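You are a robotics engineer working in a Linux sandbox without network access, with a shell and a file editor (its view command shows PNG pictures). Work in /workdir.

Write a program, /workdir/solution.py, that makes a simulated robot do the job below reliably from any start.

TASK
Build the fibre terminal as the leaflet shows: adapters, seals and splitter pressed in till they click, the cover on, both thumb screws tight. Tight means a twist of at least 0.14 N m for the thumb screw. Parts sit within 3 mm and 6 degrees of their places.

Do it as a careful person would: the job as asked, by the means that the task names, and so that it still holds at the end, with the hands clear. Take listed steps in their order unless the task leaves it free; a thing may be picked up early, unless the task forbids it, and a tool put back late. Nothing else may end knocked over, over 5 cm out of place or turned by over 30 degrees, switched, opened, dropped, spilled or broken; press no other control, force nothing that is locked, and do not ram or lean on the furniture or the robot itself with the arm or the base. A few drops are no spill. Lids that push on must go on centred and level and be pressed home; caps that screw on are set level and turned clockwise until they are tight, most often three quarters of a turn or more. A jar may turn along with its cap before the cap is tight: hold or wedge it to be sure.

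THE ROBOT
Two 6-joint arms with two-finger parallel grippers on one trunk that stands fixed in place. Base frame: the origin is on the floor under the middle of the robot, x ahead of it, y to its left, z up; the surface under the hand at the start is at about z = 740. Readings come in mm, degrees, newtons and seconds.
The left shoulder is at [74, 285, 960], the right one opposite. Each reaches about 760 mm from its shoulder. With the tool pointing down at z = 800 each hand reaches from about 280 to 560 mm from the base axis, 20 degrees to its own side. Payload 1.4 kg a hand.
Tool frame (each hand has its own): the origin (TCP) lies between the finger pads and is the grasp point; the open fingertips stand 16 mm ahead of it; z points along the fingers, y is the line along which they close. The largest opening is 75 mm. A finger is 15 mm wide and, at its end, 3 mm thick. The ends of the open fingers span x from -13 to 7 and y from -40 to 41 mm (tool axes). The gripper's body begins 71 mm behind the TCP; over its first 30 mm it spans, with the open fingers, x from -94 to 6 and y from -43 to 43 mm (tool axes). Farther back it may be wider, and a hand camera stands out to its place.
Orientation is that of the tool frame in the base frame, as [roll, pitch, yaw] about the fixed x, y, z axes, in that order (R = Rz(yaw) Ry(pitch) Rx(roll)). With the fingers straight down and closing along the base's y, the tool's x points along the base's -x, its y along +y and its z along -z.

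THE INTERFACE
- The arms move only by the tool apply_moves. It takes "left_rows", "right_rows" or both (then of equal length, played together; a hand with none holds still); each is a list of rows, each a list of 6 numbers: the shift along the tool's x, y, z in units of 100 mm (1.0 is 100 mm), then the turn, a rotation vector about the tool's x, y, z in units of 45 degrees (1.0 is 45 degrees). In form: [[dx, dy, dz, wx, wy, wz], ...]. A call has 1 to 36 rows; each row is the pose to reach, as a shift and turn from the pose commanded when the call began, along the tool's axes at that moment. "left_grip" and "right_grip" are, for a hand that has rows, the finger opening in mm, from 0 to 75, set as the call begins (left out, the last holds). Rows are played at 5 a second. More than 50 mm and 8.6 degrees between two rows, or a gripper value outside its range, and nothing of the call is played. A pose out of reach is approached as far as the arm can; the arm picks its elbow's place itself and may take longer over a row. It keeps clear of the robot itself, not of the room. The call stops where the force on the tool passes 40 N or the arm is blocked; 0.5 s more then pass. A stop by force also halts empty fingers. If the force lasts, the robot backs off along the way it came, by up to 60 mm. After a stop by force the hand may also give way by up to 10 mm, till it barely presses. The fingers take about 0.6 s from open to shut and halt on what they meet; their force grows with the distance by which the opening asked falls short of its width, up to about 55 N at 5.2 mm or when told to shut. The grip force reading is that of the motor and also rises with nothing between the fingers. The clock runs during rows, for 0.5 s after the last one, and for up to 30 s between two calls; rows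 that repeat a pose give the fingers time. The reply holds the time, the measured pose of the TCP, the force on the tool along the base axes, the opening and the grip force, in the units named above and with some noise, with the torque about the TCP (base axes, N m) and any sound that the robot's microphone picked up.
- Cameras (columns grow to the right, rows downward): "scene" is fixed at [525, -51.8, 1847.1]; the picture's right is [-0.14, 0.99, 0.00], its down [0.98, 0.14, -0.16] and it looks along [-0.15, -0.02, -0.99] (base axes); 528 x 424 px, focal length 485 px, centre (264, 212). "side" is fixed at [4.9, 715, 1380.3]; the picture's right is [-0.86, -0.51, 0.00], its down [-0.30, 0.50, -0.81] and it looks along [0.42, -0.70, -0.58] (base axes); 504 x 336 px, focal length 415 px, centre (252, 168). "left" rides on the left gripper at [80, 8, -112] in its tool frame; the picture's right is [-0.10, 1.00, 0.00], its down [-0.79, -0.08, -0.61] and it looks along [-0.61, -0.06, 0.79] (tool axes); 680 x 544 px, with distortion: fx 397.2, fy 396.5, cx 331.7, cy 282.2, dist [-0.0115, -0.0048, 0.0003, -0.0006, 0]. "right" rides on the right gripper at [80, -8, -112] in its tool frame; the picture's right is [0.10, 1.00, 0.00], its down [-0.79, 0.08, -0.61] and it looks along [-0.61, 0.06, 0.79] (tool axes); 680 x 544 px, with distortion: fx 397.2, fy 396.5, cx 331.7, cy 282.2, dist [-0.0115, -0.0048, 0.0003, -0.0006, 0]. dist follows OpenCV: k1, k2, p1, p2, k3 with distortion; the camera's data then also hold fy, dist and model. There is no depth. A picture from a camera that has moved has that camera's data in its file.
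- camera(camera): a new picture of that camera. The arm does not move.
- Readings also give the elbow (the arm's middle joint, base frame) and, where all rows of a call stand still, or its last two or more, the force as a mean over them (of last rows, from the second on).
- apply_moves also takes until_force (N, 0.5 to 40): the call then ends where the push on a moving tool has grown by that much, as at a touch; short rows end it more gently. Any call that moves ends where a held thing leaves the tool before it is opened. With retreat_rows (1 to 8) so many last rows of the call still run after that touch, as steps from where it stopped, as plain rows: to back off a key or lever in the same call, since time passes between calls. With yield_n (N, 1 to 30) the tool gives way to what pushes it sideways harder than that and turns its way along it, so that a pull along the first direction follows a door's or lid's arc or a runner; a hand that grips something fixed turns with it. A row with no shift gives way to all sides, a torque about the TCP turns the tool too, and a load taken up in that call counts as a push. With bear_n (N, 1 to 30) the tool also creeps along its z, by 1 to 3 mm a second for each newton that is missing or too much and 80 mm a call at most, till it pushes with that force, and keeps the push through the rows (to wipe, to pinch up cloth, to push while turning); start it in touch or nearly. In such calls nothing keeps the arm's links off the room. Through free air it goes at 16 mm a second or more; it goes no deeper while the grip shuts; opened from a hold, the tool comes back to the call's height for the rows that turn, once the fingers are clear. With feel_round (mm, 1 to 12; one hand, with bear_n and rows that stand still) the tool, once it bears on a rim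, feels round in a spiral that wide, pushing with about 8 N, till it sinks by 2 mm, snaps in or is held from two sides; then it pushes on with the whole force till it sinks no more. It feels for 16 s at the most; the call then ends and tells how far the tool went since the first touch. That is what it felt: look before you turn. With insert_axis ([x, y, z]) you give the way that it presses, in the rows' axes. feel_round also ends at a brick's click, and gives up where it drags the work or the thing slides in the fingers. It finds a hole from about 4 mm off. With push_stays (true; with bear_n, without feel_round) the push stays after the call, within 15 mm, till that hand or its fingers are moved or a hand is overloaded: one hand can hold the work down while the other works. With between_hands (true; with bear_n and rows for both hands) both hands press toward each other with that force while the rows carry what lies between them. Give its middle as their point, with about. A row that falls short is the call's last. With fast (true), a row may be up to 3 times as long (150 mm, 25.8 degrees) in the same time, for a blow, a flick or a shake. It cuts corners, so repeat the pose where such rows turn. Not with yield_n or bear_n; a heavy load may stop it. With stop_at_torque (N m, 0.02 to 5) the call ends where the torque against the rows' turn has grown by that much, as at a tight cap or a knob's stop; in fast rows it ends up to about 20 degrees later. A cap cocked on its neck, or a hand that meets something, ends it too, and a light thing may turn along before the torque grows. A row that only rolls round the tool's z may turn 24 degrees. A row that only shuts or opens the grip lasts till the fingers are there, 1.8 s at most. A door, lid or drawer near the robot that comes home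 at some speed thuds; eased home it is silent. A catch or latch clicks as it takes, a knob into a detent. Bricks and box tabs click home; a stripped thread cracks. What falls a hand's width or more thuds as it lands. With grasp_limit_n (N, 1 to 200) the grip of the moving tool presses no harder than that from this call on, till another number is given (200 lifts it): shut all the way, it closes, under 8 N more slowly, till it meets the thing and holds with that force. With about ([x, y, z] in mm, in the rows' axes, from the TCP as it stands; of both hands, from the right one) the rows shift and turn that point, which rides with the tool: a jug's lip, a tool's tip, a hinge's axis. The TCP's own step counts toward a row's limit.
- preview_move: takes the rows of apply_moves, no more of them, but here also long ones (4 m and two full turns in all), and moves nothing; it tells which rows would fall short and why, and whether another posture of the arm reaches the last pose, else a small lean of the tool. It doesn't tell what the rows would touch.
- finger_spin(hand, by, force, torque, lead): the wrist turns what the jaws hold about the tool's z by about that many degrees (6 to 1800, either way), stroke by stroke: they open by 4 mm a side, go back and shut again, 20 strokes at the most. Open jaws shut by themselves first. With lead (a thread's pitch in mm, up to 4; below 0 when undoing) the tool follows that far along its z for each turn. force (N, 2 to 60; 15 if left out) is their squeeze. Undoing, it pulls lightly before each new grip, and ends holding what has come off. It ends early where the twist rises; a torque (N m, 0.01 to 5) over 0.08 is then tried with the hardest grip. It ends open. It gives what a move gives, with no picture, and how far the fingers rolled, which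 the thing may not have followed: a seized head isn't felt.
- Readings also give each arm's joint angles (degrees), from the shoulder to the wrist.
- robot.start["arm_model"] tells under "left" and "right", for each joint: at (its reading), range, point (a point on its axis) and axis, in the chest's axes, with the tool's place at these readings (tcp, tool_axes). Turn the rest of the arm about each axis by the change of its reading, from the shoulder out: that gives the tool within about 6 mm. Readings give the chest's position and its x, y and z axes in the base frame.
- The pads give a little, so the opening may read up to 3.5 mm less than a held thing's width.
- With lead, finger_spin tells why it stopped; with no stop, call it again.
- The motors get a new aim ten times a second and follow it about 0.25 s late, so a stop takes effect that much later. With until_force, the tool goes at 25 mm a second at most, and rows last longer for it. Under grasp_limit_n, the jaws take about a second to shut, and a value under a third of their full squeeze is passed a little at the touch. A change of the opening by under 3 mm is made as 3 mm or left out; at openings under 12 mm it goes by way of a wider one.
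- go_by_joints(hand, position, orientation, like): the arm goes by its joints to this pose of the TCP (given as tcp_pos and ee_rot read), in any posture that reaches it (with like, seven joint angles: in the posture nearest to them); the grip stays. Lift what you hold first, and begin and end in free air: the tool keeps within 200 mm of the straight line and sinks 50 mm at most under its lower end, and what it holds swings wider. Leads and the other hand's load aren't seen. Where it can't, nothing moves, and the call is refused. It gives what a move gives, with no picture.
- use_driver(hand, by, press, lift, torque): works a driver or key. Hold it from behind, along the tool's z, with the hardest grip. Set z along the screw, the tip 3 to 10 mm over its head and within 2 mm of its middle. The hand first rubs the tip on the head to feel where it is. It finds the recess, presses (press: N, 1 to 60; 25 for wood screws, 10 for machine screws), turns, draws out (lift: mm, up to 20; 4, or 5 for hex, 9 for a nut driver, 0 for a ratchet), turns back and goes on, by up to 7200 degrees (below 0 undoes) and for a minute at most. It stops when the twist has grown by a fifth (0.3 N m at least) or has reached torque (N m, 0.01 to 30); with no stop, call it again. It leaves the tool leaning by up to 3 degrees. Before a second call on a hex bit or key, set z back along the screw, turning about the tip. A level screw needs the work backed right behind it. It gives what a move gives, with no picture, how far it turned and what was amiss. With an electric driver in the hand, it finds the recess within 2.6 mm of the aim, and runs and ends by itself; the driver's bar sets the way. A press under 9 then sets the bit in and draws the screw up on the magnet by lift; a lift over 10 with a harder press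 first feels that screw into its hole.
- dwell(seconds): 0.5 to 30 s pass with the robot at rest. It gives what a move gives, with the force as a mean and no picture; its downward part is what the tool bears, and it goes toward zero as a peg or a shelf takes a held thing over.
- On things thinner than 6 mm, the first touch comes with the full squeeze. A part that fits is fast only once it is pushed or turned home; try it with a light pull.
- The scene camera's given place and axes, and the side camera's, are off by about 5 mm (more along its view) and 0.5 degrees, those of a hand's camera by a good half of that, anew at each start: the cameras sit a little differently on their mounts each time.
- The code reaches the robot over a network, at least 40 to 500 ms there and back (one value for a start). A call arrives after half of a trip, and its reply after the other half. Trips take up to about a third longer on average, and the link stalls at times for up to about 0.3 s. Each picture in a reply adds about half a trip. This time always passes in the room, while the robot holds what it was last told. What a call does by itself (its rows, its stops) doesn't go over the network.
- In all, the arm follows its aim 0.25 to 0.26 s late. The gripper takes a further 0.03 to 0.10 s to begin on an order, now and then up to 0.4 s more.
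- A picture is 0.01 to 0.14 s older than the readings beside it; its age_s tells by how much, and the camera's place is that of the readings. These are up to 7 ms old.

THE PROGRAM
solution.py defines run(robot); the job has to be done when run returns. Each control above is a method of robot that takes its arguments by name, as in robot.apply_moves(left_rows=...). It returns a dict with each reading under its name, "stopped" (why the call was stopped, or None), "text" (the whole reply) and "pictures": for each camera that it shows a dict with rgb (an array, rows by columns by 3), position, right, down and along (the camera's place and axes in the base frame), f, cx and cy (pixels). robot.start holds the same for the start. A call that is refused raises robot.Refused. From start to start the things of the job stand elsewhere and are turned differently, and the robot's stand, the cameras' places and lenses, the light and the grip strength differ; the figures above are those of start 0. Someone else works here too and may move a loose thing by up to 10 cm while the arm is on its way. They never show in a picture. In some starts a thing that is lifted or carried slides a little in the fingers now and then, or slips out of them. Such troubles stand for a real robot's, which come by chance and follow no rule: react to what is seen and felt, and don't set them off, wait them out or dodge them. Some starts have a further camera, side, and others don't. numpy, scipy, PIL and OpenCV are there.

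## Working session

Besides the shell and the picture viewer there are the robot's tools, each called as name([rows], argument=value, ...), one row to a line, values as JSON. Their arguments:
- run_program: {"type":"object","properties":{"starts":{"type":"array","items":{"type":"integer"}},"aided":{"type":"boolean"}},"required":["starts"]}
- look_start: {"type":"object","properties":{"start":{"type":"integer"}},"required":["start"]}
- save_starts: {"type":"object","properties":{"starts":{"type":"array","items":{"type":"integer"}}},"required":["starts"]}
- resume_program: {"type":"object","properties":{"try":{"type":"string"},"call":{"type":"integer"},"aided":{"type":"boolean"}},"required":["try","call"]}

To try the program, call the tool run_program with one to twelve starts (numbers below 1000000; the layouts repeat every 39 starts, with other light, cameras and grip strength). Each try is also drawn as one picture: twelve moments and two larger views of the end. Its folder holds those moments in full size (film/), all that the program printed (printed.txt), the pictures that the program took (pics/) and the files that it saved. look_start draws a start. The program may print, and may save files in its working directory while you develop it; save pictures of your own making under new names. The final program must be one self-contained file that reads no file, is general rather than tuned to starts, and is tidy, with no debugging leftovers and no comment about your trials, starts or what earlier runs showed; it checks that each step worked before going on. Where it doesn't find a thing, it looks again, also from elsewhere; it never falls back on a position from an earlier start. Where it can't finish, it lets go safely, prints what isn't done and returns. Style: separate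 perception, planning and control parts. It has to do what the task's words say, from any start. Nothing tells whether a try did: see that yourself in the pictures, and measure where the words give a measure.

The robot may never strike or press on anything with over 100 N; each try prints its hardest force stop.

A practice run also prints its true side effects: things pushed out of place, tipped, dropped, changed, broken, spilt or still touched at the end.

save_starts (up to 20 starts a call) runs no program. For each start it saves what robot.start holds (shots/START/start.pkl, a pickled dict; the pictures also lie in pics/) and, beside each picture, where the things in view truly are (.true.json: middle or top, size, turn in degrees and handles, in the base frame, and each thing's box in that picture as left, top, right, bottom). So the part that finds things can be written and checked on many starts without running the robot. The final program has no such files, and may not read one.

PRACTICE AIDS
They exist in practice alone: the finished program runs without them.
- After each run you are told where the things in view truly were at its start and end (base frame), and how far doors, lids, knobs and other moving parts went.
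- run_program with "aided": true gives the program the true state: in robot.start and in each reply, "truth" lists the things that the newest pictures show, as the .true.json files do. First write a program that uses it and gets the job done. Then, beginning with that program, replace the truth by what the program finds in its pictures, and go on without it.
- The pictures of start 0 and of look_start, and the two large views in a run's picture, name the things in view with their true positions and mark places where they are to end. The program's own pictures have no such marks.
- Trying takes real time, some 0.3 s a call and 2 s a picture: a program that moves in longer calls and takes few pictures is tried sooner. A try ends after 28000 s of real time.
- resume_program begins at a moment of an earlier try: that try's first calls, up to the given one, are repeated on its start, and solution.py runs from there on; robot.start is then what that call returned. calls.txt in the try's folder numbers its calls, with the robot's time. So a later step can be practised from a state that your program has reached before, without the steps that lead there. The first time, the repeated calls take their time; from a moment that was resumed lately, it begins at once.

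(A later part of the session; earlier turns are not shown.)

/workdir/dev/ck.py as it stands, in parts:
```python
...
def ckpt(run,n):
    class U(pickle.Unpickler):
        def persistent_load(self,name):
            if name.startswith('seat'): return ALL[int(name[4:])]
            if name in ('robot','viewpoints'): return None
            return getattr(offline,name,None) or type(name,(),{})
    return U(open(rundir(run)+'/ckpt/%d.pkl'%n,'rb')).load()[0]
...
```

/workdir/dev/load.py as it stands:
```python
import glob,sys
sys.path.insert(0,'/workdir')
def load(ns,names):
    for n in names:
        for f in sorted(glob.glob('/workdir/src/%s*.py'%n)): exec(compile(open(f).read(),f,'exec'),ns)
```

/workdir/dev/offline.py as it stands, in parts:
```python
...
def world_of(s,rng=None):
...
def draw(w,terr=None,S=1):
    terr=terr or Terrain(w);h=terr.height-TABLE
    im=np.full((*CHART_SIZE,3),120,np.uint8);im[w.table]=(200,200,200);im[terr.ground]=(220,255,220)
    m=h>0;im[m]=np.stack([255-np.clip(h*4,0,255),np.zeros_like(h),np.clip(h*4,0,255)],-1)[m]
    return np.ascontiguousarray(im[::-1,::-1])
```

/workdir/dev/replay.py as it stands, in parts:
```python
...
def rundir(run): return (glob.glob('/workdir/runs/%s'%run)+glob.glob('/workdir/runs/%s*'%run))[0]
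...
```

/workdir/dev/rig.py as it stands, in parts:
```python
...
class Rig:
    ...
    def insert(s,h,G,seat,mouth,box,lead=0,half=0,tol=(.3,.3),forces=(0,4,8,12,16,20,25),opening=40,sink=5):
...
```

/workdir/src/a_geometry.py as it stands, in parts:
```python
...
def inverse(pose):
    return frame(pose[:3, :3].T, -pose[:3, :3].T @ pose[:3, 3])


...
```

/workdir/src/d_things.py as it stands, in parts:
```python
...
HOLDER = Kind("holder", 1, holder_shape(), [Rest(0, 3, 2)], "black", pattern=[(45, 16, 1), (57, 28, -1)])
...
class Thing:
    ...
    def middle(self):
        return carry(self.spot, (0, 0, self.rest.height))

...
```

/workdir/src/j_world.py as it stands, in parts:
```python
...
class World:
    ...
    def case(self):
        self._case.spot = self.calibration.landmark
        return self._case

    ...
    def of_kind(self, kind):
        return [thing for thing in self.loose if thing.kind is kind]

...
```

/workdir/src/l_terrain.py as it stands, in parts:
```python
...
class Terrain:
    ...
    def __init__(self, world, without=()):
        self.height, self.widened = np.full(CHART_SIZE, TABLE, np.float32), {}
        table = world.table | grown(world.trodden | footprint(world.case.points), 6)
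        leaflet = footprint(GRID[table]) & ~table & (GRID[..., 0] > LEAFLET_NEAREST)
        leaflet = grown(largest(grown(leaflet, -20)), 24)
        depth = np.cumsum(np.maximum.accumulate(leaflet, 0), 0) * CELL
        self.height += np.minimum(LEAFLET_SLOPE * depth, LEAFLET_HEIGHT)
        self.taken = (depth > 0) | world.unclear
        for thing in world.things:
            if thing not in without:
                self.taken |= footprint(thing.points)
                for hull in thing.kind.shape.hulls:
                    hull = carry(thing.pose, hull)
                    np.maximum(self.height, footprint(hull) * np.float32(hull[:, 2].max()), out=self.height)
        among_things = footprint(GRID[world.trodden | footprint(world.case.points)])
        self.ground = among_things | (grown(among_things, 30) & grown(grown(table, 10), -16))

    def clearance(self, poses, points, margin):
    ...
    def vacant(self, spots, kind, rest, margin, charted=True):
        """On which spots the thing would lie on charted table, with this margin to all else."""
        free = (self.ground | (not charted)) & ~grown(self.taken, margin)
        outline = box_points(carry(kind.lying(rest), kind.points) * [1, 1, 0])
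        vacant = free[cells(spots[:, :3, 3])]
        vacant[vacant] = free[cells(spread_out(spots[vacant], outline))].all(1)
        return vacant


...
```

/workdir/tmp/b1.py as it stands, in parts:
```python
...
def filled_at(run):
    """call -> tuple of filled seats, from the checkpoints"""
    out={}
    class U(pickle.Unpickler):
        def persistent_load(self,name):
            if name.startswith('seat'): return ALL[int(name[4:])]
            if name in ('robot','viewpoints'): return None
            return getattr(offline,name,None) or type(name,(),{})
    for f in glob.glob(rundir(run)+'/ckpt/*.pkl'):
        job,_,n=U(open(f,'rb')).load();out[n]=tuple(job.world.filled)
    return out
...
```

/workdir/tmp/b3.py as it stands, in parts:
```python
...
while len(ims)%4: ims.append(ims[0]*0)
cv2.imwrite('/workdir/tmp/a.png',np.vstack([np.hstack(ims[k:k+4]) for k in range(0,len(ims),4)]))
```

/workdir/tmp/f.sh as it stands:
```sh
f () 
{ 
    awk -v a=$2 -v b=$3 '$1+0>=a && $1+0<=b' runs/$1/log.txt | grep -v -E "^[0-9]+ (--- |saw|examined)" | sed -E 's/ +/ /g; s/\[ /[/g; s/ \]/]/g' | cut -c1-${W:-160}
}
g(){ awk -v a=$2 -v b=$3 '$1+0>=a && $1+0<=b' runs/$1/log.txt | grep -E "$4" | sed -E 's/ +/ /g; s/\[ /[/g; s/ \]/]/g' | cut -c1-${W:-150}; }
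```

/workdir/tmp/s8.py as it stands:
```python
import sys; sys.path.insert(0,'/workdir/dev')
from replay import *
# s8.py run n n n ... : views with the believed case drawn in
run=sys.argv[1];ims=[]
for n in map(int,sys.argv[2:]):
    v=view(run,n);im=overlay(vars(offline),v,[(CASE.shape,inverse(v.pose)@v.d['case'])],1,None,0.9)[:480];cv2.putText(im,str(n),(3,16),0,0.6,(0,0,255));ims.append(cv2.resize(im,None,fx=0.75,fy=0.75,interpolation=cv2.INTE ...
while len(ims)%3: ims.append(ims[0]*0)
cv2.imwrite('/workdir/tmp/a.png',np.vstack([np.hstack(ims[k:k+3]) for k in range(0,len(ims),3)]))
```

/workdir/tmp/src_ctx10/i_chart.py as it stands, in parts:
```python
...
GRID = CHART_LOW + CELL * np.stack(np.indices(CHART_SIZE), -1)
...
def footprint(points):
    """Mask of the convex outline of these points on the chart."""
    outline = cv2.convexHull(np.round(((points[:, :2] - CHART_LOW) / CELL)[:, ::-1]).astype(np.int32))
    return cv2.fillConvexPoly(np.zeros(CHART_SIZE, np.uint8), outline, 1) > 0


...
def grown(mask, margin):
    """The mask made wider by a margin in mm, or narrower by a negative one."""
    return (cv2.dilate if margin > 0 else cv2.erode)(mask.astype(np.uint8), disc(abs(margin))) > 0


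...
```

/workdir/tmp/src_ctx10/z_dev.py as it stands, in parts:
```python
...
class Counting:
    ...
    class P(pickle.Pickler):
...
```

```bash
cd /workdir && cat dev/ck.py | head -30; sed -n 215,380p src/m_planner.py; cat tmp/sum3.sh; cat tmp/t3.py
```

```text
import sys; sys.path.insert(0,'/workdir/dev')
from replay import *
ALL=list(itertools.chain(*STEPS))
def ckpt(run,n):
    class U(pickle.Unpickler):
        def persistent_load(self,name):
            if name.startswith('seat'): return ALL[int(name[4:])]
            if name in ('robot','viewpoints'): return None
            return getattr(offline,name,None) or type(name,(),{})
    return U(open(rundir(run)+'/ckpt/%d.pkl'%n,'rb')).load()[0]
def show(job):
    w=job.world;print('case',w.case.spot[:2,3],round(heading(w.case.spot[:3,0])),'lost',w.case_lost)
    for t in w.loose: print(' ',t.kind.name,t.rest.roll,t.middle.round(),round(heading(t.spot[:3,0])),'d%.1f'%t.doubt)
def truth_at(run,n):
    d=pickle.load(open(rundir(run)+'/views/%d.pkl'%n,'rb'))
    for t in d['truth']:
        if t['name'] in KIND: print('  T',KIND[t['name']].name,t['centre'],t['yaw'],t['tilt'])
    poses = np.array([pointing_down(top, yaw, tilt) @ shift(z=-FINGERTIP) for tilt in (0, 15, 30) for yaw in range(0, 360, 30)])
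    costs = {hand: strain(world.calibration, hand, world.case.spot @ poses) + np.arange(len(poses)) // 12 for hand in SIDES}
    hand = min(costs, key=lambda hand: costs[hand].min())
    if costs[hand].min() == np.inf:
        raise Trouble(f"no hand can press on the {seat.kind.name}")
    return hand, poses[costs[hand].argmin()]


def work_cost(world, spots):
    """A rough measure of how awkward the work would be with the case on each of these spots."""
    total = np.zeros(len(spots))
    for seat in world.unfilled(itertools.chain(*STEPS)):
        lying, costs = world.of_kind(seat.kind), []
        near_hand = "left" if lying and np.mean([thing.middle[1] for thing in lying]) > 0 else "right"
        for hand, twin, grasp in itertools.product(SIDES, turns(min(seat.kind.rests[0].twins, 8)), GRASPS[seat.kind]):
            if grasp.exact:
                cost = strain(world.calibration, hand, spots @ (seat.place @ twin @ grasp.give))
                if seat.lead:
                    entries = spots @ entry_pose(seat, seat.place @ twin, grasp.held)
                    cost = np.maximum(cost, strain(world.calibration, hand, entries, 30))
                costs.append(cost + grasp.cost + HOP_COST * (hand != near_hand) * (3 if seat.kind.pattern else 1))
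        total += np.min(costs, 0)
        if seat.kind is SCREW:
            heads = spots @ screwing_pose(seat.place)
            total += np.min([np.sort([strain(world.calibration, hand, heads @ twin, 25) for twin in turns(12)], 0)[5]
                             for hand in SIDES], 0)
    return total


def moving_hop(world, spot, in_way):
    """The next hop toward having the case on a spot: one that clears a thing away, else one of the case."""
    if not in_way:
        return Planner(world, world.case).next_hop(spot[None])
    barred = grown(footprint(carry(spot, CASE.points)), 10)
    return plan_hop(world, in_way[:1], seats_of(in_way[0].kind), spot, barred, later=True)


def rehearse(world, spot=None, in_way=()):
    """The cost of the rest of the job, played through in the mind, where the case is first moved to this spot."""
    world, total = world.copy(), 0.0
    for _ in range(0 if spot is None else len(in_way) + 4):
        hop = moving_hop(world, spot, [thing for thing in in_way if thing in world.loose])
        if hop is None:
            return np.inf
        world.imagine(hop)
        total += hop.cost + HOP_COST * (3 if hop.thing.kind is CASE else 1)
        if hop.goal is not None:
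            break
    for step in STEPS:
        for _ in range(4 * len(step) + 2):
            things, seats = world.of_kind(step[0].kind), world.unfilled(step)
            hop = plan_hop(world, things, seats, world.case.spot) if seats else None
            if hop is None:
                break
            world.imagine(hop, seats)
            total += hop.cost + HOP_COST * (2 if hop.thing.kind.pattern else 1)
        total += STUCK_COST * min(len(things), len(seats))
    return total


def case_place(world):
    """A spot that makes the work easier than where the case stands, or None; and the things in its way."""
    case = world.case
    movable = [thing for thing in world.loose if thing.kind in GRASPS and Planner(world, thing).can_take]
    spots = np.concatenate([shift(*point, TABLE) @ turns(YAWS) for point in lattice((320, -320), (540, 160), 20)])
    planner = Planner(world, case, ignoring=movable)
    spots = spots[planner.terrain.vacant(spots, CASE, CASE.rests[0], 14)]
    under = np.zeros((len(spots), len(movable)), bool)
    for k, thing in enumerate(movable):
        offsets = box_points(thing.points)[None, :, :2] - spots[:, None, :2, 3]
        under[:, k] = np.all(np.abs(offsets @ spots[:, :2, :2]) < [95 + 24, 70 + 24], -1).any(1)
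    carrying = np.min([takes.min() + strain(world.calibration, hand, spots @ grasp.give)
                       for (hand, grasp), takes in planner.takes.items()], 0)
    rough = np.minimum(carrying, 3 * HOP_COST) + work_cost(world, spots)
    rough += under @ [HOP_COST * (2 if thing.kind.pattern else 0.8) for thing in movable]
    plans = [(rehearse(world), None, [])]
    while np.any(rough < np.inf) and len(plans) <= (4 if min(plan[0] for plan in plans) < STUCK_COST else 12):
        spot, moved = spots[rough.argmin()], world.copy()
        moved.calibration.place_landmark(spot)
        in_way = [thing for thing, covered in zip(movable, under[rough.argmin()])
                  if covered or not Planner(moved, thing).can_take]
        plans.append((rehearse(world, spot, in_way), spot, in_way))
        trace("case place", rough=rough.min(), cost=plans[-1][0], present=plans[0][0], at=spot[:2, 3], yaw=heading(spot[:3, 0]))  # DEV
        rough[(np.linalg.norm(spots[:, :3, 3] - spot[:3, 3], axis=1) < 50) & (spots[:, :3, 0] @ spot[:3, 0] > 0.9)] = np.inf
    return min(plans, key=lambda plan: plan[0])[1:]


def route(world, hand, start, goal, points, without=()):
    """Joint waypoints from one posture to another that keep these points of the hand clear of everything."""
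    terrain, up = Terrain(world, without), -np.eye(6)[1]

    def drawn_in(joints):
        hub = backward(hand, pointing_down(shoulder(hand) + [370, 0, -70]))
        return np.r_[np.clip(joints[0], -35, 35), hub[1:5], np.clip(joints[5], -90, 90)]

    def room(waypoints):
        legs = [np.linspace(a, b, 3 + int(np.abs(b - a).max() / 4)) for a, b in zip([start, *waypoints], waypoints)]
        poses = np.array([world.calibration.tool(hand, joints) for joints in np.concatenate(legs)])
        left = np.minimum(terrain.clearance(poses, points, 12),
                          spread_out(poses, HAND_ENDS)[..., 0].min(1) - TRUNK_FRONT + 15)
        return left.min() - min(15, left[0] - 1, left[-1] - 1)

    ways = [[goal]] + [[start + lift * up, goal + lift * up, goal] for lift in (4, 9, 16)]
    ways += [[start + lift * up, drawn_in(start), drawn_in(goal), goal + lift * up, goal] for lift in (0, 8)]
    return next((way for way in ways if room(way) >= 0), None) or max(ways, key=room)


class Viewpoints:
    """Poses from which a hand can look at the table, of which each is used once."""

    POINTS = np.c_[lattice((230, -490), (730, 510), 20), np.zeros(26 * 51) + TABLE + 8]

    def __init__(self, view):
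        self.hand, self.lens = view.hand, view
        base, side = shoulder(self.hand), SIDES[self.hand]
        self.poses = np.array([pointing_down((x, y * side, z), heading((x - base[0], y * side - base[1])) + yaw, tilt)
                               for x, y, z in lattice((270, -430, 835), (570, 110, 955), 60)
                               for yaw in (-75, -35, 0, 35, 75) for tilt in (-20, 0, 20, 40)])
        self.poses = self.poses[joint_room(backward(self.hand, self.poses)) > 8]
        self.unused = np.ones(len(self.poses), bool)

    def usable(self, world):
        able = self.unused & (strain(world.calibration, self.hand, self.poses, 0) < 1)
        points = np.concatenate([BODY, finger_points(75)[:8]])
        return np.flatnonzero(able)[Terrain(world).clearance(self.poses[able], points, 36) > 30]

    def showing(self, which, points):
        """For each of these poses, which of the points it shows from above and near enough."""
        cameras = self.poses[which] @ self.lens.mount
        rays = (points - cameras[:, None, :3, 3]).astype(np.float32)
        local, distance = rays @ cameras[:, :3, :3].astype(np.float32), np.linalg.norm(rays, axis=2)
        return ((distance < 420) & (np.minimum(local[..., 2], -rays[..., 2]) > 0.62 * distance)
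                & self.lens.shows(self.lens.project(local), self.roomy, 35))

    @cached_property
    def roomy(self):
        return cv2.dilate(self.lens.hidden, np.ones((61, 61), np.uint8))

    def of_case(self, world, count):
        """Poses that show the case well, in postures that differ as much as may be, in a handy order."""
        which = self.usable(world)
        share = self.showing(which, box_points(world.case.points)[::3]).mean(1)
        which = which[np.argsort(-share)][:max(np.sum(share > 0.7 * share.max()), count)]
        joints, chosen = backward(self.hand, self.poses[which]), [0]
        apart = np.linalg.norm(joints[:, None] - joints, axis=2)
        while len(chosen) < count:
            chosen.append(apart[chosen].min(0).argmax())
        for k in range(1, count):
            chosen[k:] = sorted(chosen[k:], key=lambda other: apart[chosen[k - 1], other])
        self.unused[which[chosen]] = False
        return self.poses[which[chosen]]

    def best(self, world, interest):
        """The pose that shows most of what is of interest among POINTS: its worth, its index and what it shows."""
        which = self.usable(world)
        shown = self.showing(which, self.POINTS)
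        best = (shown @ interest).argmax()
        return shown[best] @ interest, which[best], shown[best]
export OMP_NUM_THREADS=1 OPENBLAS_NUM_THREADS=1
python tmp/t3.py $1 > tmp/o0.txt 2>&1 & python tmp/t3.py $2 > tmp/o1.txt 2>&1; wait
cat tmp/o0.txt tmp/o1.txt | python -c "
import sys,re
for l in sys.stdin:
    if 'FAIL' in l or '!' in l or ' ok ' not in l: print(l.strip()[:600])
    else: print(' '.join(l.split()[:7]),' '.join(x for x in re.findall(r'\w+:\S+?\([\d.]+\)',l) if float(re.search(r'\(([\d.]+)',x).group(1))>10))"
"""t3.py [seed=k] starts : the job's planning on true layouts, with its fallbacks; failing worlds are pickled"""
import sys; sys.path.insert(0,'/workdir/dev')
from offline import *
import offline, copy
load(vars(offline),['h_']);Trouble=offline.Trouble
src=open('/workdir/src/o_job.py').read();offline.checkpoint=lambda j:None
exec(src[:src.index('def run(')],vars(offline))
def desc(h): return '%s%s%d%s%s(%.1f)'%(h.hand[0].upper(),'x' if h.grasp.exact else '',round(np.degrees(np.arcsin(h.grasp.take[2,0]))*-1),'f' if h.grasp.start!=h.grasp.end else '','s' if h.grasp.askew else '',h.cost)
class R: Refused=KeyError
class Sim(offline.Job):
    def __init__(s,w,rng): s.world,s.rng,s.out,s.robot,s.n=w,rng,[],R,0;w.case_lost=False
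    def recover(s): s.out.append('!')
    def inspect(s,p): pass
    def survey(s,k=()): return False
    def tighten(s,seat): screwing_plan(s.world,seat);return True
    def carry_out(s,h,seats=None):
        w,t=s.world,h.thing;s.n+=1
        s.out.append(t.kind.name[:3]+':'+desc(h)+(str(h.spot[:2,3].round()) if t.kind.pattern and not(seats and h.goal is not None) else ''))
        spot=h.spot@planar(*s.rng.normal(0,1.5,2),0,s.rng.normal(0,1))
        if t.kind is CASE: w.calibration.place_landmark(spot,(1,1,1))
        elif seats and h.goal is not None: w.loose.remove(t);w.filled.append(seats[h.goal])
        else: w.loose.remove(t);w.loose.append(Thing(t.kind,h.grasp.end,spot))
        return True
def make(s,seed):
    rng=np.random.default_rng([s,seed]);w=world_of(s,rng)
    for t in w.loose: t.spot=t.spot@planar(*rng.normal(0,1.5,2),0,rng.normal(0,1.5))
    return Sim(w,rng)
if __name__=="__main__":
    offline.VERB="v" in sys.argv;sys.argv=[a for a in sys.argv if a!="v"]
    seed=0
    for a in sys.argv[1:]:
        if '=' in a: seed=int(a[5:]);continue
        s=int(a);t0=time.time();j=make(s,seed);res='ok'
        try: j.place_case();j.assemble()
        except offline.GiveUp as e: res='FAIL '+str(e)
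        print(s,seed,res,'n',j.n,'t %.0f'%(time.time()-t0),' '.join(j.out),flush=True)
```

```bash
cd /workdir && cat > tmp/d3.py <<'EOF'
import sys; sys.path.insert(0,'/workdir/dev')
from offline import *
for s in range(39):
    w=world_of(s);h=w.of_kind(HOLDER);P=np.concatenate([t.points for t in w.things])
    hx,hy=(h[0].middle[:2] if h else (np.nan,np.nan))
    print(s,np.round([hx,hy]),'minx',round(P[:,0].min()),round(P[:,0].min()-hx) if h else '','miny',round(P[:,1].min()),round(P[:,1].min()-hy) if h else '','maxy',round(P[:,1].max()))
EOF
python tmp/d3.py; . tmp/f.sh; g 039_start27 0 2000 "HOP screw|thud|gripped screw|held thing"
```

```text
0 [280. -40.] minx 247 -33 miny -431 -391 maxy 363
1 [330. -40.] minx 284 -46 miny -441 -401 maxy 314
2 [330.  10.] minx 298 -32 miny -423 -433 maxy 402
3 [330.  60.] minx 282 -48 miny -378 -438 maxy 528
4 [330. -40.] minx 314 -16 miny -485 -445 maxy 358
5 [430.  60.] minx 371 -59 miny -368 -428 maxy 416
6 [380. -40.] minx 327 -53 miny -441 -401 maxy 454
7 [330. -90.] minx 267 -63 miny -474 -384 maxy 360
8 [430.  10.] minx 388 -42 miny -429 -439 maxy 430
9 [361. -18.] minx 300 -61 miny -448 -430 maxy 299
10 [380. -40.] minx 309 -71 miny -491 -451 maxy 301
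11 [397. 118.] minx 344 -53 miny -335 -453 maxy 459
12 [280.  10.] minx 228 -52 miny -387 -397 maxy 373
13 [330. -40.] minx 291 -39 miny -456 -416 maxy 394
14 [280. -90.] minx 226 -54 miny -499 -409 maxy 220
15 [430. -40.] minx 380 -50 miny -449 -409 maxy 386
16 [330.  10.] minx 280 -50 miny -387 -397 maxy 436
17 [330. -40.] minx 285 -45 miny -370 -330 maxy 318
18 [ 309. -145.] minx 232 -77 miny -453 -308 maxy 332
19 [280. -40.] minx 256 -24 miny -495 -455 maxy 407
20 [330.  60.] minx 289 -41 miny -367 -427 maxy 449
21 [330. -40.] minx 284 -46 miny -483 -443 maxy 317
22 [330. -40.] minx 285 -45 miny -419 -379 maxy 358
23 [380.  10.] minx 318 -62 miny -406 -416 maxy 409
24 [380. -90.] minx 305 -75 miny -468 -378 maxy 273
25 [430. -40.] minx 386 -44 miny -480 -440 maxy 347
26 [330.  10.] minx 274 -56 miny -429 -439 maxy 439
27 [380. -90.] minx 313 -67 miny -466 -376 maxy 365
28 [380.  60.] minx 323 -57 miny -358 -418 maxy 496
29 [380. -40.] minx 335 -45 miny -491 -451 maxy 353
30 [330. 110.] minx 294 -36 miny -323 -433 maxy 466
31 [330. -40.] minx 281 -49 miny -393 -353 maxy 320
32 [380. -40.] minx 337 -43 miny -478 -438 maxy 429
33 [280. -90.] minx 240 -40 miny -524 -434 maxy 378
34 [330. -90.] minx 282 -48 miny -436 -346 maxy 322
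35 [430.  10.] minx 386 -44 miny -351 -361 maxy 364
36 [330.  60.] minx 258 -72 miny -308 -368 maxy 481
37 [330. -40.] minx 263 -67 miny -442 -402 maxy 435
38 [330.  10.] minx 269 -61 miny -402 -412 maxy 402
704 HOP screw left cost=0.0 at=[340.04 -210.14 754.07] rolls=[90 0] tilt=40.0 askew=False goal=0 to=[435.99 147.73]
714 gripped screw width=20.3 due=21.5 off=[0.35 0.59 0.08 0.03 -0.09 0.14]
715 REPLY heard=None stopped=stopped in row 6 (left hand): the held thing left the tool; the commanded pose is now the measured one
715 TROUBLE the left arm stopped short: stopped in row 6 (left hand): the held thing left the tool; the commanded pose is now the measured one
716 REPLY heard=thud stopped=None
718 HOP screw right cost=3.01 at=[396.04 -294.6 751.06] rolls=[90 90] tilt=0.0 askew=False goal=None to=[410. -290.]
728 gripped screw width=20.6 due=21.5 off=[0.84 0.74 0.35 0.03 -0.26 -0.09]
737 HOP screw right cost=0.0 at=[409.67 -290.68 750.93] rolls=[90 0] tilt=40.0 askew=False goal=1 to=[399.89 16.61]
746 gripped screw width=20.3 due=21.5 off=[0.43 0.62 -0.37 0.16 -0.22 0.1]
```

```bash
cd /workdir && . tmp/f.sh; g 039_start27 0 704 "HOP screw"; cat > tmp/d4.py <<'EOF'
import sys; sys.path.insert(0,'/workdir/dev')
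from ck import *
ims=[]
for run in sys.argv[1:]:
    ns=sorted(int(os.path.basename(f)[:-4]) for f in glob.glob(rundir(run)+'/ckpt/*.pkl'))
    j=ckpt(run,[n for n in ns if n>45][0]);im=draw(j.world);cv2.putText(im,run,(3,16),0,0.6,(0,0,255));ims.append(im)
while len(ims)%3: ims.append(ims[0]*0)
cv2.imwrite('tmp/a.png',cv2.resize(np.vstack([np.hstack(ims[k:k+3]) for k in range(0,len(ims),3)]),None,fx=0.8,fy=0.8,interpolation=cv2.INTER_AREA))
EOF
python tmp/d4.py 040_start{29,31,32,34,35,36} 039_start{22,23,24,26,27,28}
```

```text
704 HOP screw left cost=0.0 at=[340.04 -210.14 754.07] rolls=[90 0] tilt=40.0 askew=False goal=0 to=[435.99 147.73]
```

View /workdir/tmp/a.png

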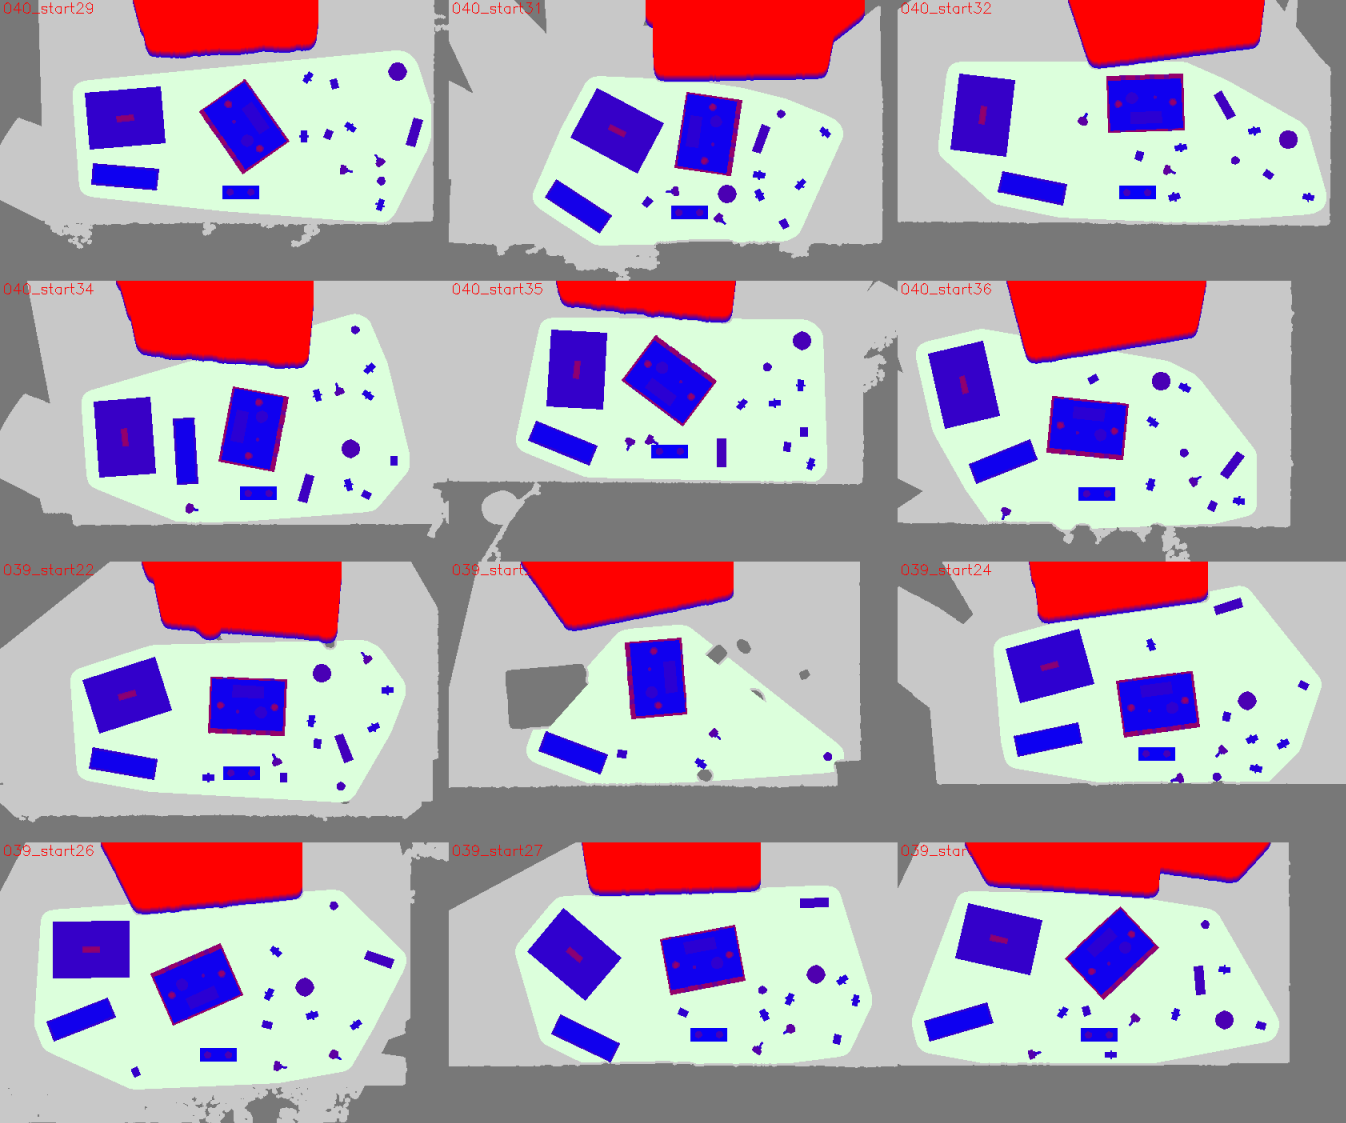

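```bash
cd /workdir && python - <<'EOF'
s=open('src/l_terrain.py').read()
s=s.replace("""        among_things = footprint(GRID[world.trodden | footprint(world.case.points)])
        self.ground = among_things | (grown(among_things, 30) & grown(grown(table, 10), -16))
""","""        # The floor can look like the table, so nothing is set down farther out than things have been seen to lie.
        trodden = GRID[world.trodden | footprint(world.case.points)]
        within = np.all((GRID >= trodden.min(0)) & (GRID <= trodden.max(0)), -1)
        self.ground = footprint(trodden) | (within & grown(footprint(trodden), 50) & grown(grown(table, 10), -16))
""")
s=s.replace("""        \"\"\"On which spots the thing would lie on charted table, with this margin to all else.\"\"\"
        free = (self.ground | (not charted)) & ~grown(self.taken, margin)
""","""        \"\"\"On which spots the thing would lie on charted table, with this margin to all else. Small ones may roll.\"\"\"
        free = ((self.ground if kind.pattern else grown(self.ground, -20)) | (not charted)) & ~grown(self.taken, margin)
""")
open('src/l_terrain.py','w').write(s)
EOF
(bash tmp/sum3.sh "$(seq 0 2 38)" "$(seq 1 2 37)" > tmp/sum3.txt 2>&1 &) ; . tmp/f.sh; W=200; g 040_start34 225 300 "HOP|gripped|down|REPLY|examined|held|TROUBLE|case v|tap"; cat src/h_arm.py
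```

```text
226 held adapter v226 q=0.74 unmoved=0.72 off=[1.22 -0.03 -1.23 -0.02 0.84 0.01] seen=[0.92 0.03 -0.65 -0.13 0.7 -0.26]
226 case v226 quality=0.71 n=628 doubt=4.64 off=[-0.03 1.13 0.15 -0.06 -0.04 -0.16]
230 held adapter v230 q=0.83 unmoved=0.81 off=[1.22 -0.03 -1.23 -0.02 0.84 0.01] seen=[1.48 -0.16 -1.6 -0.06 0.67 -0.04]
230 case v230 quality=0.68 n=709 doubt=1.03 off=[0.45 0.38 -0.41 0.01 -0.08 0.11]
243 tap nudge=[2.4 0.] after=[1.02 -0.4 -3.93]
251 REPLY heard=snap stopped=None
255 case v255 quality=0.76 n=704 doubt=4.38 off=[1.02 -1.04 0.07 -0.05 -0.03 0.]
255 HOP adapter right cost=3.15 at=[641.2 -362.76 744.01] rolls=[0 0] tilt=24.0 askew=False goal=0 to=[502.95 -4.92]
256 REPLY heard=None stopped=stopped in row 17 (right hand): the arm was blocked (hand on something outside); the commanded pose is now the measured one
256 TROUBLE the right arm stopped short: stopped in row 17 (right hand): the arm was blocked (hand on something outside); the commanded pose is now the measured one
258 REPLY heard=None stopped=stopped in row 3 (right hand): the force on the tool passed its limit at 40 N (the readings are from after the stop); the commanded pose is now the measured one
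258 TROUBLE in recovery the right arm stopped short: stopped in row 3 (right hand): the force on the tool passed its limit at 40 N (the readings are from after the stop); the commanded pose is now the
260 REPLY heard=None stopped=stopped in row 4 (right hand): the force on the tool passed its limit at 40 N (the readings are from after the stop); the commanded pose is now the measured one
260 TROUBLE in recovery the right arm stopped short: stopped in row 4 (right hand): the force on the tool passed its limit at 40 N (the readings are from after the stop); the commanded pose is now the
262 REPLY heard=None stopped=stopped in row 4 (right hand): the force on the tool passed its limit at 40 N (the readings are from after the stop); the commanded pose is now the measured one
262 TROUBLE in recovery the right arm stopped short: stopped in row 4 (right hand): the force on the tool passed its limit at 40 N (the readings are from after the stop); the commanded pose is now the
262 HOP adapter right cost=3.95 at=[641.2 -362.76 744.01] rolls=[0 0] tilt=24.0 askew=False goal=0 to=[502.95 -4.92]
264 examined adapter 0 at=[650.93 -355.94 744.9] yaw=44.44 q=0.39 moved=[9.73 6.83 0.89]
264 HOP adapter right cost=5.77 at=[658.54 -365.35 746.04] rolls=[0 0] tilt=35.0 askew=False goal=None to=[550. -380.]
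266 examined adapter 0 at=[665.03 -354.43 746.5] yaw=114.47 q=0.14 moved=[6.49 10.92 0.46]
268 case v268 quality=0.8 n=492 doubt=2.12 off=[-3.77 2.39 -1.3 0.31 -0.26 0.07]
268 HOP adapter right cost=5.32 at=[643.23 -364.11 744.25] rolls=[0 0] tilt=24.0 askew=False goal=0 to=[501.93 -7.78]
270 examined adapter 0 at=[651.44 -368.79 744.27] yaw=162.94 q=0.08 moved=[8.21 -4.68 0.03]
272 case v272 quality=0.08 n=626 doubt=1.59 off=[1.21 -2.89 1.07 -0.25 -0.1 -0.42]
274 case v274 quality=0.79 n=424 doubt=1.64 off=[-1.37 0.95 0.48 0.07 0.5 0.13]
276 case v276 quality=0.86 n=772 doubt=1.41 off=[0.6 0.8 -0.43 0.13 -0.13 0.05]
278 HOP adapter right cost=6.07 at=[643.31 -362.83 744.34] rolls=[0 0] tilt=35.0 askew=False goal=None to=[550. -380.]
280 examined adapter 0 at=[644.95 -364.44 744.35] yaw=-136.43 q=0.93 moved=[1.63 -1.61 0.01]
285 examined adapter 0 at=[645.13 -364.27 743.57] yaw=43.72 q=0.91 moved=[0.18 0.17 -0.78]
289 gripped adapter width=26.0 due=27.4 off=[0.25 -0.03 -0.21 0.1 0.07 -0.07]
291 held adapter v291 q=0.88 unmoved=0.88 off=[-0.76 0. -0.43 0.09 0.34 -0.11] seen=[-0.52 -0.02 -0.79 0.14 0.51 -0.15]
293 held adapter v293 q=0.84 unmoved=0.82 off=[-0.76 0. -0.43 0.09 0.34 -0.11] seen=[-0.68 -0.01 -0.65 0.18 0.42 -0.11]
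295 down adapter off=[-0.13 -0.07 -0.49 -0.15 -0.08 0.02]
298 examined adapter 0 at=[549.51 -379.26 744.58] yaw=0.16 q=0.94 moved=[-0.49 0.74 -0.07]
298 HOP adapter right cost=0.78 at=[549.51 -379.26 744.58] rolls=[0 0] tilt=12.0 askew=False goal=0 to=[501.27 -7.85]
300 examined adapter 0 at=[550.91 -379.9 744.35] yaw=0.07 q=0.93 moved=[1.4 -0.63 -0.23]
# =============================================================================
# Control: one arm
# =============================================================================

TRAIL = np.array([0.16, 0.38, 0.25, 0.16, 0.2, 0.18]) + BACKLASH  # degrees by which a moving joint stops short


class Trouble(Exception):
    """A step did not go as planned."""


class Arm:
    """Moves one arm between true poses, and keeps track of what it was last told."""

    def __init__(self, robot, hand, calibration):
        self.robot, self.hand, self.calibration = robot, hand, calibration
        self.read, self.slack, self.droop, self.clicks = None, np.zeros(6), np.zeros(6), 0
        self.note(robot.start)
        self.command = self.read

    def note(self, reply):
        axes = Rotation.from_euler("xyz", reply[f"{self.hand}_ee_rot"], degrees=True).as_matrix()
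        read = backward(self.hand, frame(axes, reply[f"{self.hand}_tcp_pos"]))
        if self.read is not None:
            self.slack = np.clip(self.slack + read - self.read, -BACKLASH, BACKLASH)
        self.read, self.width = read, reply[f"{self.hand}_grip_width"]
        self.clicks += any(sound in str(reply.get("heard")) for sound in ("snap", "click"))
        self.reply = {key: value for key, value in reply.items() if key not in ("pictures", "truth", "text")}  # DEV

    @property
    def joints(self):
        return self.read - self.slack

    @property
    def pose(self):
        return self.calibration.tool(self.hand, self.joints)

    def joints_for(self, pose):
        return self.calibration.joints(self.hand, pose)

    def play(self, path, grip=None, **options):
        """Command these joint vectors one after the other."""
        for first in range(0, len(path), 36):
            part, start = path[first:first + 36], inverse(forward(self.hand, self.command))
            rows = [to_twist(start @ forward(self.hand, joints)) / [100, 100, 100, 45, 45, 45] for joints in part]
            order = {f"{self.hand}_rows": np.array(rows).tolist(), **options}
            if grip is not None:
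                order[f"{self.hand}_grip"] = float(np.clip(grip, 0, 75))
            reply = self.robot.apply_moves(**order)
            self.note(reply)
            if reply["stopped"] or any("out of reach" in key for key in reply):
                self.command = self.read
                raise Trouble(f"the {self.hand} arm stopped short: {reply['stopped'] or 'out of reach'}")
            self.command = part[-1]

    def steps(self, waypoints, stride=40.0, swing=8.0):
        """Joint vectors through these waypoints that keep to the size of a row."""
        path = [self.command]
        for goal in waypoints:
            start = path[-1]
            for count in itertools.count(1):
                leg = np.linspace(start, goal, count + 1)
                poses = [forward(self.hand, joints) for joints in leg]
                if all(np.all(np.less(gap(a, b), (stride, swing))) for a, b in zip(poses, poses[1:])):
                    break
            path.extend(leg[1:])
        return path[1:]

    def jump(self, joints):
        """Go by the joints to a posture. This also makes the robot's command known exactly."""
        pose = forward(self.hand, joints)
        self.note(self.robot.go_by_joints(
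            hand=self.hand, position=pose[:3, 3].tolist(), like=np.insert(joints, 2, 0).tolist(),
            orientation=Rotation.from_matrix(pose[:3, :3]).as_euler("xyz", degrees=True).tolist()))
        self.command = joints

    def follow(self, goals, grip=None, free=True):
        """Lead the joints through these angles, allowing for their friction; a joint that is to stay is left alone."""
        commands, command, expected = [], self.command, self.joints
        for goal in goals:
            moves = np.abs(goal - expected) > 0.04
            command = np.where(moves, goal + self.droop + TRAIL * np.sign(goal - expected), command)
            expected = np.where(moves, goal, expected)
            commands.append(command)
        moved = command != self.command
        self.play(self.steps(commands) + [command], grip)
        if free:
            self.droop += 0.4 * moved * np.clip(expected - self.joints, -0.5, 0.5)

    def line(self, pose, stride=30.0, grip=None, free=True):
        """Go straight to a true pose."""
        start = self.pose
        distance, angle = gap(start, pose)
        count = int(max(distance / stride, angle / 7)) + 1
        self.follow([self.joints_for(blend(start, pose, (k + 1) / count)) for k in range(count)], grip, free)

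    def settle(self, pose, stride=10.0, tolerance=1.0):
        """Go straight to a true pose, and make up for what the joints fall short by."""
        self.line(pose, stride)
        for _ in range(3):
            if gap(self.pose, pose)[0] > tolerance:
                self.follow([self.joints_for(pose)])

    def aim(self, point, target, tolerance):
        """Set the wrist so that a dip of the shoulder alone brings a point of the tool onto the target's origin.

        The tolerance holds along the target's x and y. Returns the miss that is left.
        """
        for attempt in itertools.count():
            slopes = target[:3, :3].T @ jacobian(self.hand, self.joints, point)[:3]
            offset = carry(inverse(target) @ self.pose, point)
            if offset[2] < 2 and attempt < 12:
                self.dip(point, offset[2] - 4.5)
                continue
            landing = np.eye(3)[:2] - np.outer(slopes[:2, 1] / slopes[2, 1], Z)
            miss, levers = landing @ offset, landing @ slopes[:, 3:5]
            if np.all(np.abs(miss) < tolerance) or attempt >= 12:
                return miss
            change = np.linalg.solve(levers, -miss)
            for joint in np.argsort(np.abs(change)):
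                scaled = levers[:, 1 - joint] / tolerance
                alone = -scaled @ (miss / tolerance) / (scaled @ scaled)
                if np.all(np.abs(miss + alone * levers[:, 1 - joint]) < 0.7 * np.array(tolerance)):
                    change[joint], change[1 - joint] = 0, alone
                    break
            self.follow([self.joints + np.r_[0, 0, 0, change, 0]])

    def dip(self, point, depth):
        """Lower a point of the tool by the shoulder alone: unlike a move of several joints, that keeps to its arc."""
        change = np.eye(6)[1] * -depth / jacobian(self.hand, self.joints, point)[2, 1]
        self.follow([self.joints + share * change for share in (0.33, 0.67, 1)], free=False)

    def press(self, poses, point, force):
        """Aim at these true poses in turn, and beyond them by as much as makes a point of the tool push down."""
        goals = []
        for joints in map(self.joints_for, poses):
            torque = -force * np.degrees(jacobian(self.hand, joints, point)[2]) / 1000
            goals.append(joints + self.droop + np.degrees(torque / JOINT_STIFFNESS))
        self.play(self.steps(goals, stride=6) + goals[-1:])

    def grip(self, opening, **options):
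        self.play([self.command] * 5, opening, **options)
```

```bash
cd /workdir && python tmp/s8.py 040_start34 255 264 266 268 270 272 280 285 291; python - <<'EOF'
import sys; sys.path.insert(0,'/workdir/dev')
from ck import *
for n in (255,264,266,268,270,272,280):
    d=pickle.load(open(rundir('040_start34')+'/views/%d.pkl'%n,'rb'));T=d['pose']@inverse(d['mount']);print(n,d['joints'].round(),T[:3,3].round(),T[:3,2].round(2),'cam',d['pose'][:3,3].round())
j=ckpt('040_start34',262);a=j.hands['right'].arm;print(a.reply)
EOF
ls runs/040_start34/film | head -20
```

```text
255 [ 31.  53.  57.  56.  78. -61.] [507. -42. 835.] [ 0.    0.22 -0.97] cam [ 514. -145.  924.]
264 [-10.  67.  34.  54.  70. -53.] [ 643. -371.  830.] [ 0.34  0.27 -0.9 ] cam [ 558. -456.  894.]
266 [-13.  64.  46.  41.  61. -53.] [ 653. -372.  816.] [ 0.42  0.39 -0.82] cam [ 563. -465.  859.]
268 [ 6. 23. 77. 49. 89. -3.] [ 516. -248.  974.] [ 0.4   0.03 -0.92] cam [ 400. -268. 1042.]
270 [-10.  67.  33.  54.  70. -53.] [ 647. -369.  834.] [ 0.35  0.27 -0.9 ] cam [ 562. -455.  897.]
272 [ 6. 24. 78. 51. 89. -3.] [ 506. -250.  963.] [ 0.35  0.03 -0.94] cam [ 394. -269. 1038.]
280 [-13.  59.  56.  35.  60. -53.] [ 641. -368.  815.] [ 0.43  0.4  -0.81] cam [ 551. -463.  855.]
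{'stopped': 'stopped in row 4 (right hand): the force on the tool passed its limit at 40 N (the readings are from after the stop); the commanded pose is now the measured one', 'time_s': 412.8, 'left_tcp_pos': [300.3, 449.9, 949.9], 'left_ee_rot': [-179.9, 0.0, -179.9], 'left_force': [0.3, -0.4, -0.4], 'left_ft_torque': [0.01, 0.02, 0.0], 'left_grip_width': 75.0, 'left_grasp_force': 0.0, 'left_joint angles': [-27.9, 11.1, 0.0, 99.2, 69.7, 89.9, -27.8], 'left_elbow': [123.0, 333.1, 1218.8], 'right_tcp_pos': [591.8, -374.4, 795.5], 'right_ee_rot': [175.2, 21.8, -136.9], 'right_force': [-1.0, 0.5, -1.7], 'right_ft_torque': [0.06, -0.01, -0.02], 'right_grip_width': 75.0, 'right_grasp_force': 0.2, 'right_joint angles': [-10.6, 72.0, 0.0, 32.4, 66.3, 69.7, -53.0], 'right_elbow': [326.0, -349.9, 1042.0], "right joints allow a turn about the tool's z of": [10.0, -60.0], 'chest position': [-0.1, -0.2, 960.0], 'chest axes': [[1.0, 0.0, 0.0], [0.0, 1.0, 0.0], [0.0, 0.0, 1.0]], 'stops so far': '4, the hardest at 40 N', 'stopped in row 4 (right hand)': 'the force on the tool passed its limit at 40 N (the readings are from after the stop); the commanded pose is now the measured one'}
00_0s.png
01_45s.png
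02_133s.png
03_190s.png
04_292s.png
05_454s.png
06_693s.png
07_902s.png
08_1110s.png
09_1297s.png
10_1602s.png
11_1943s.png
```

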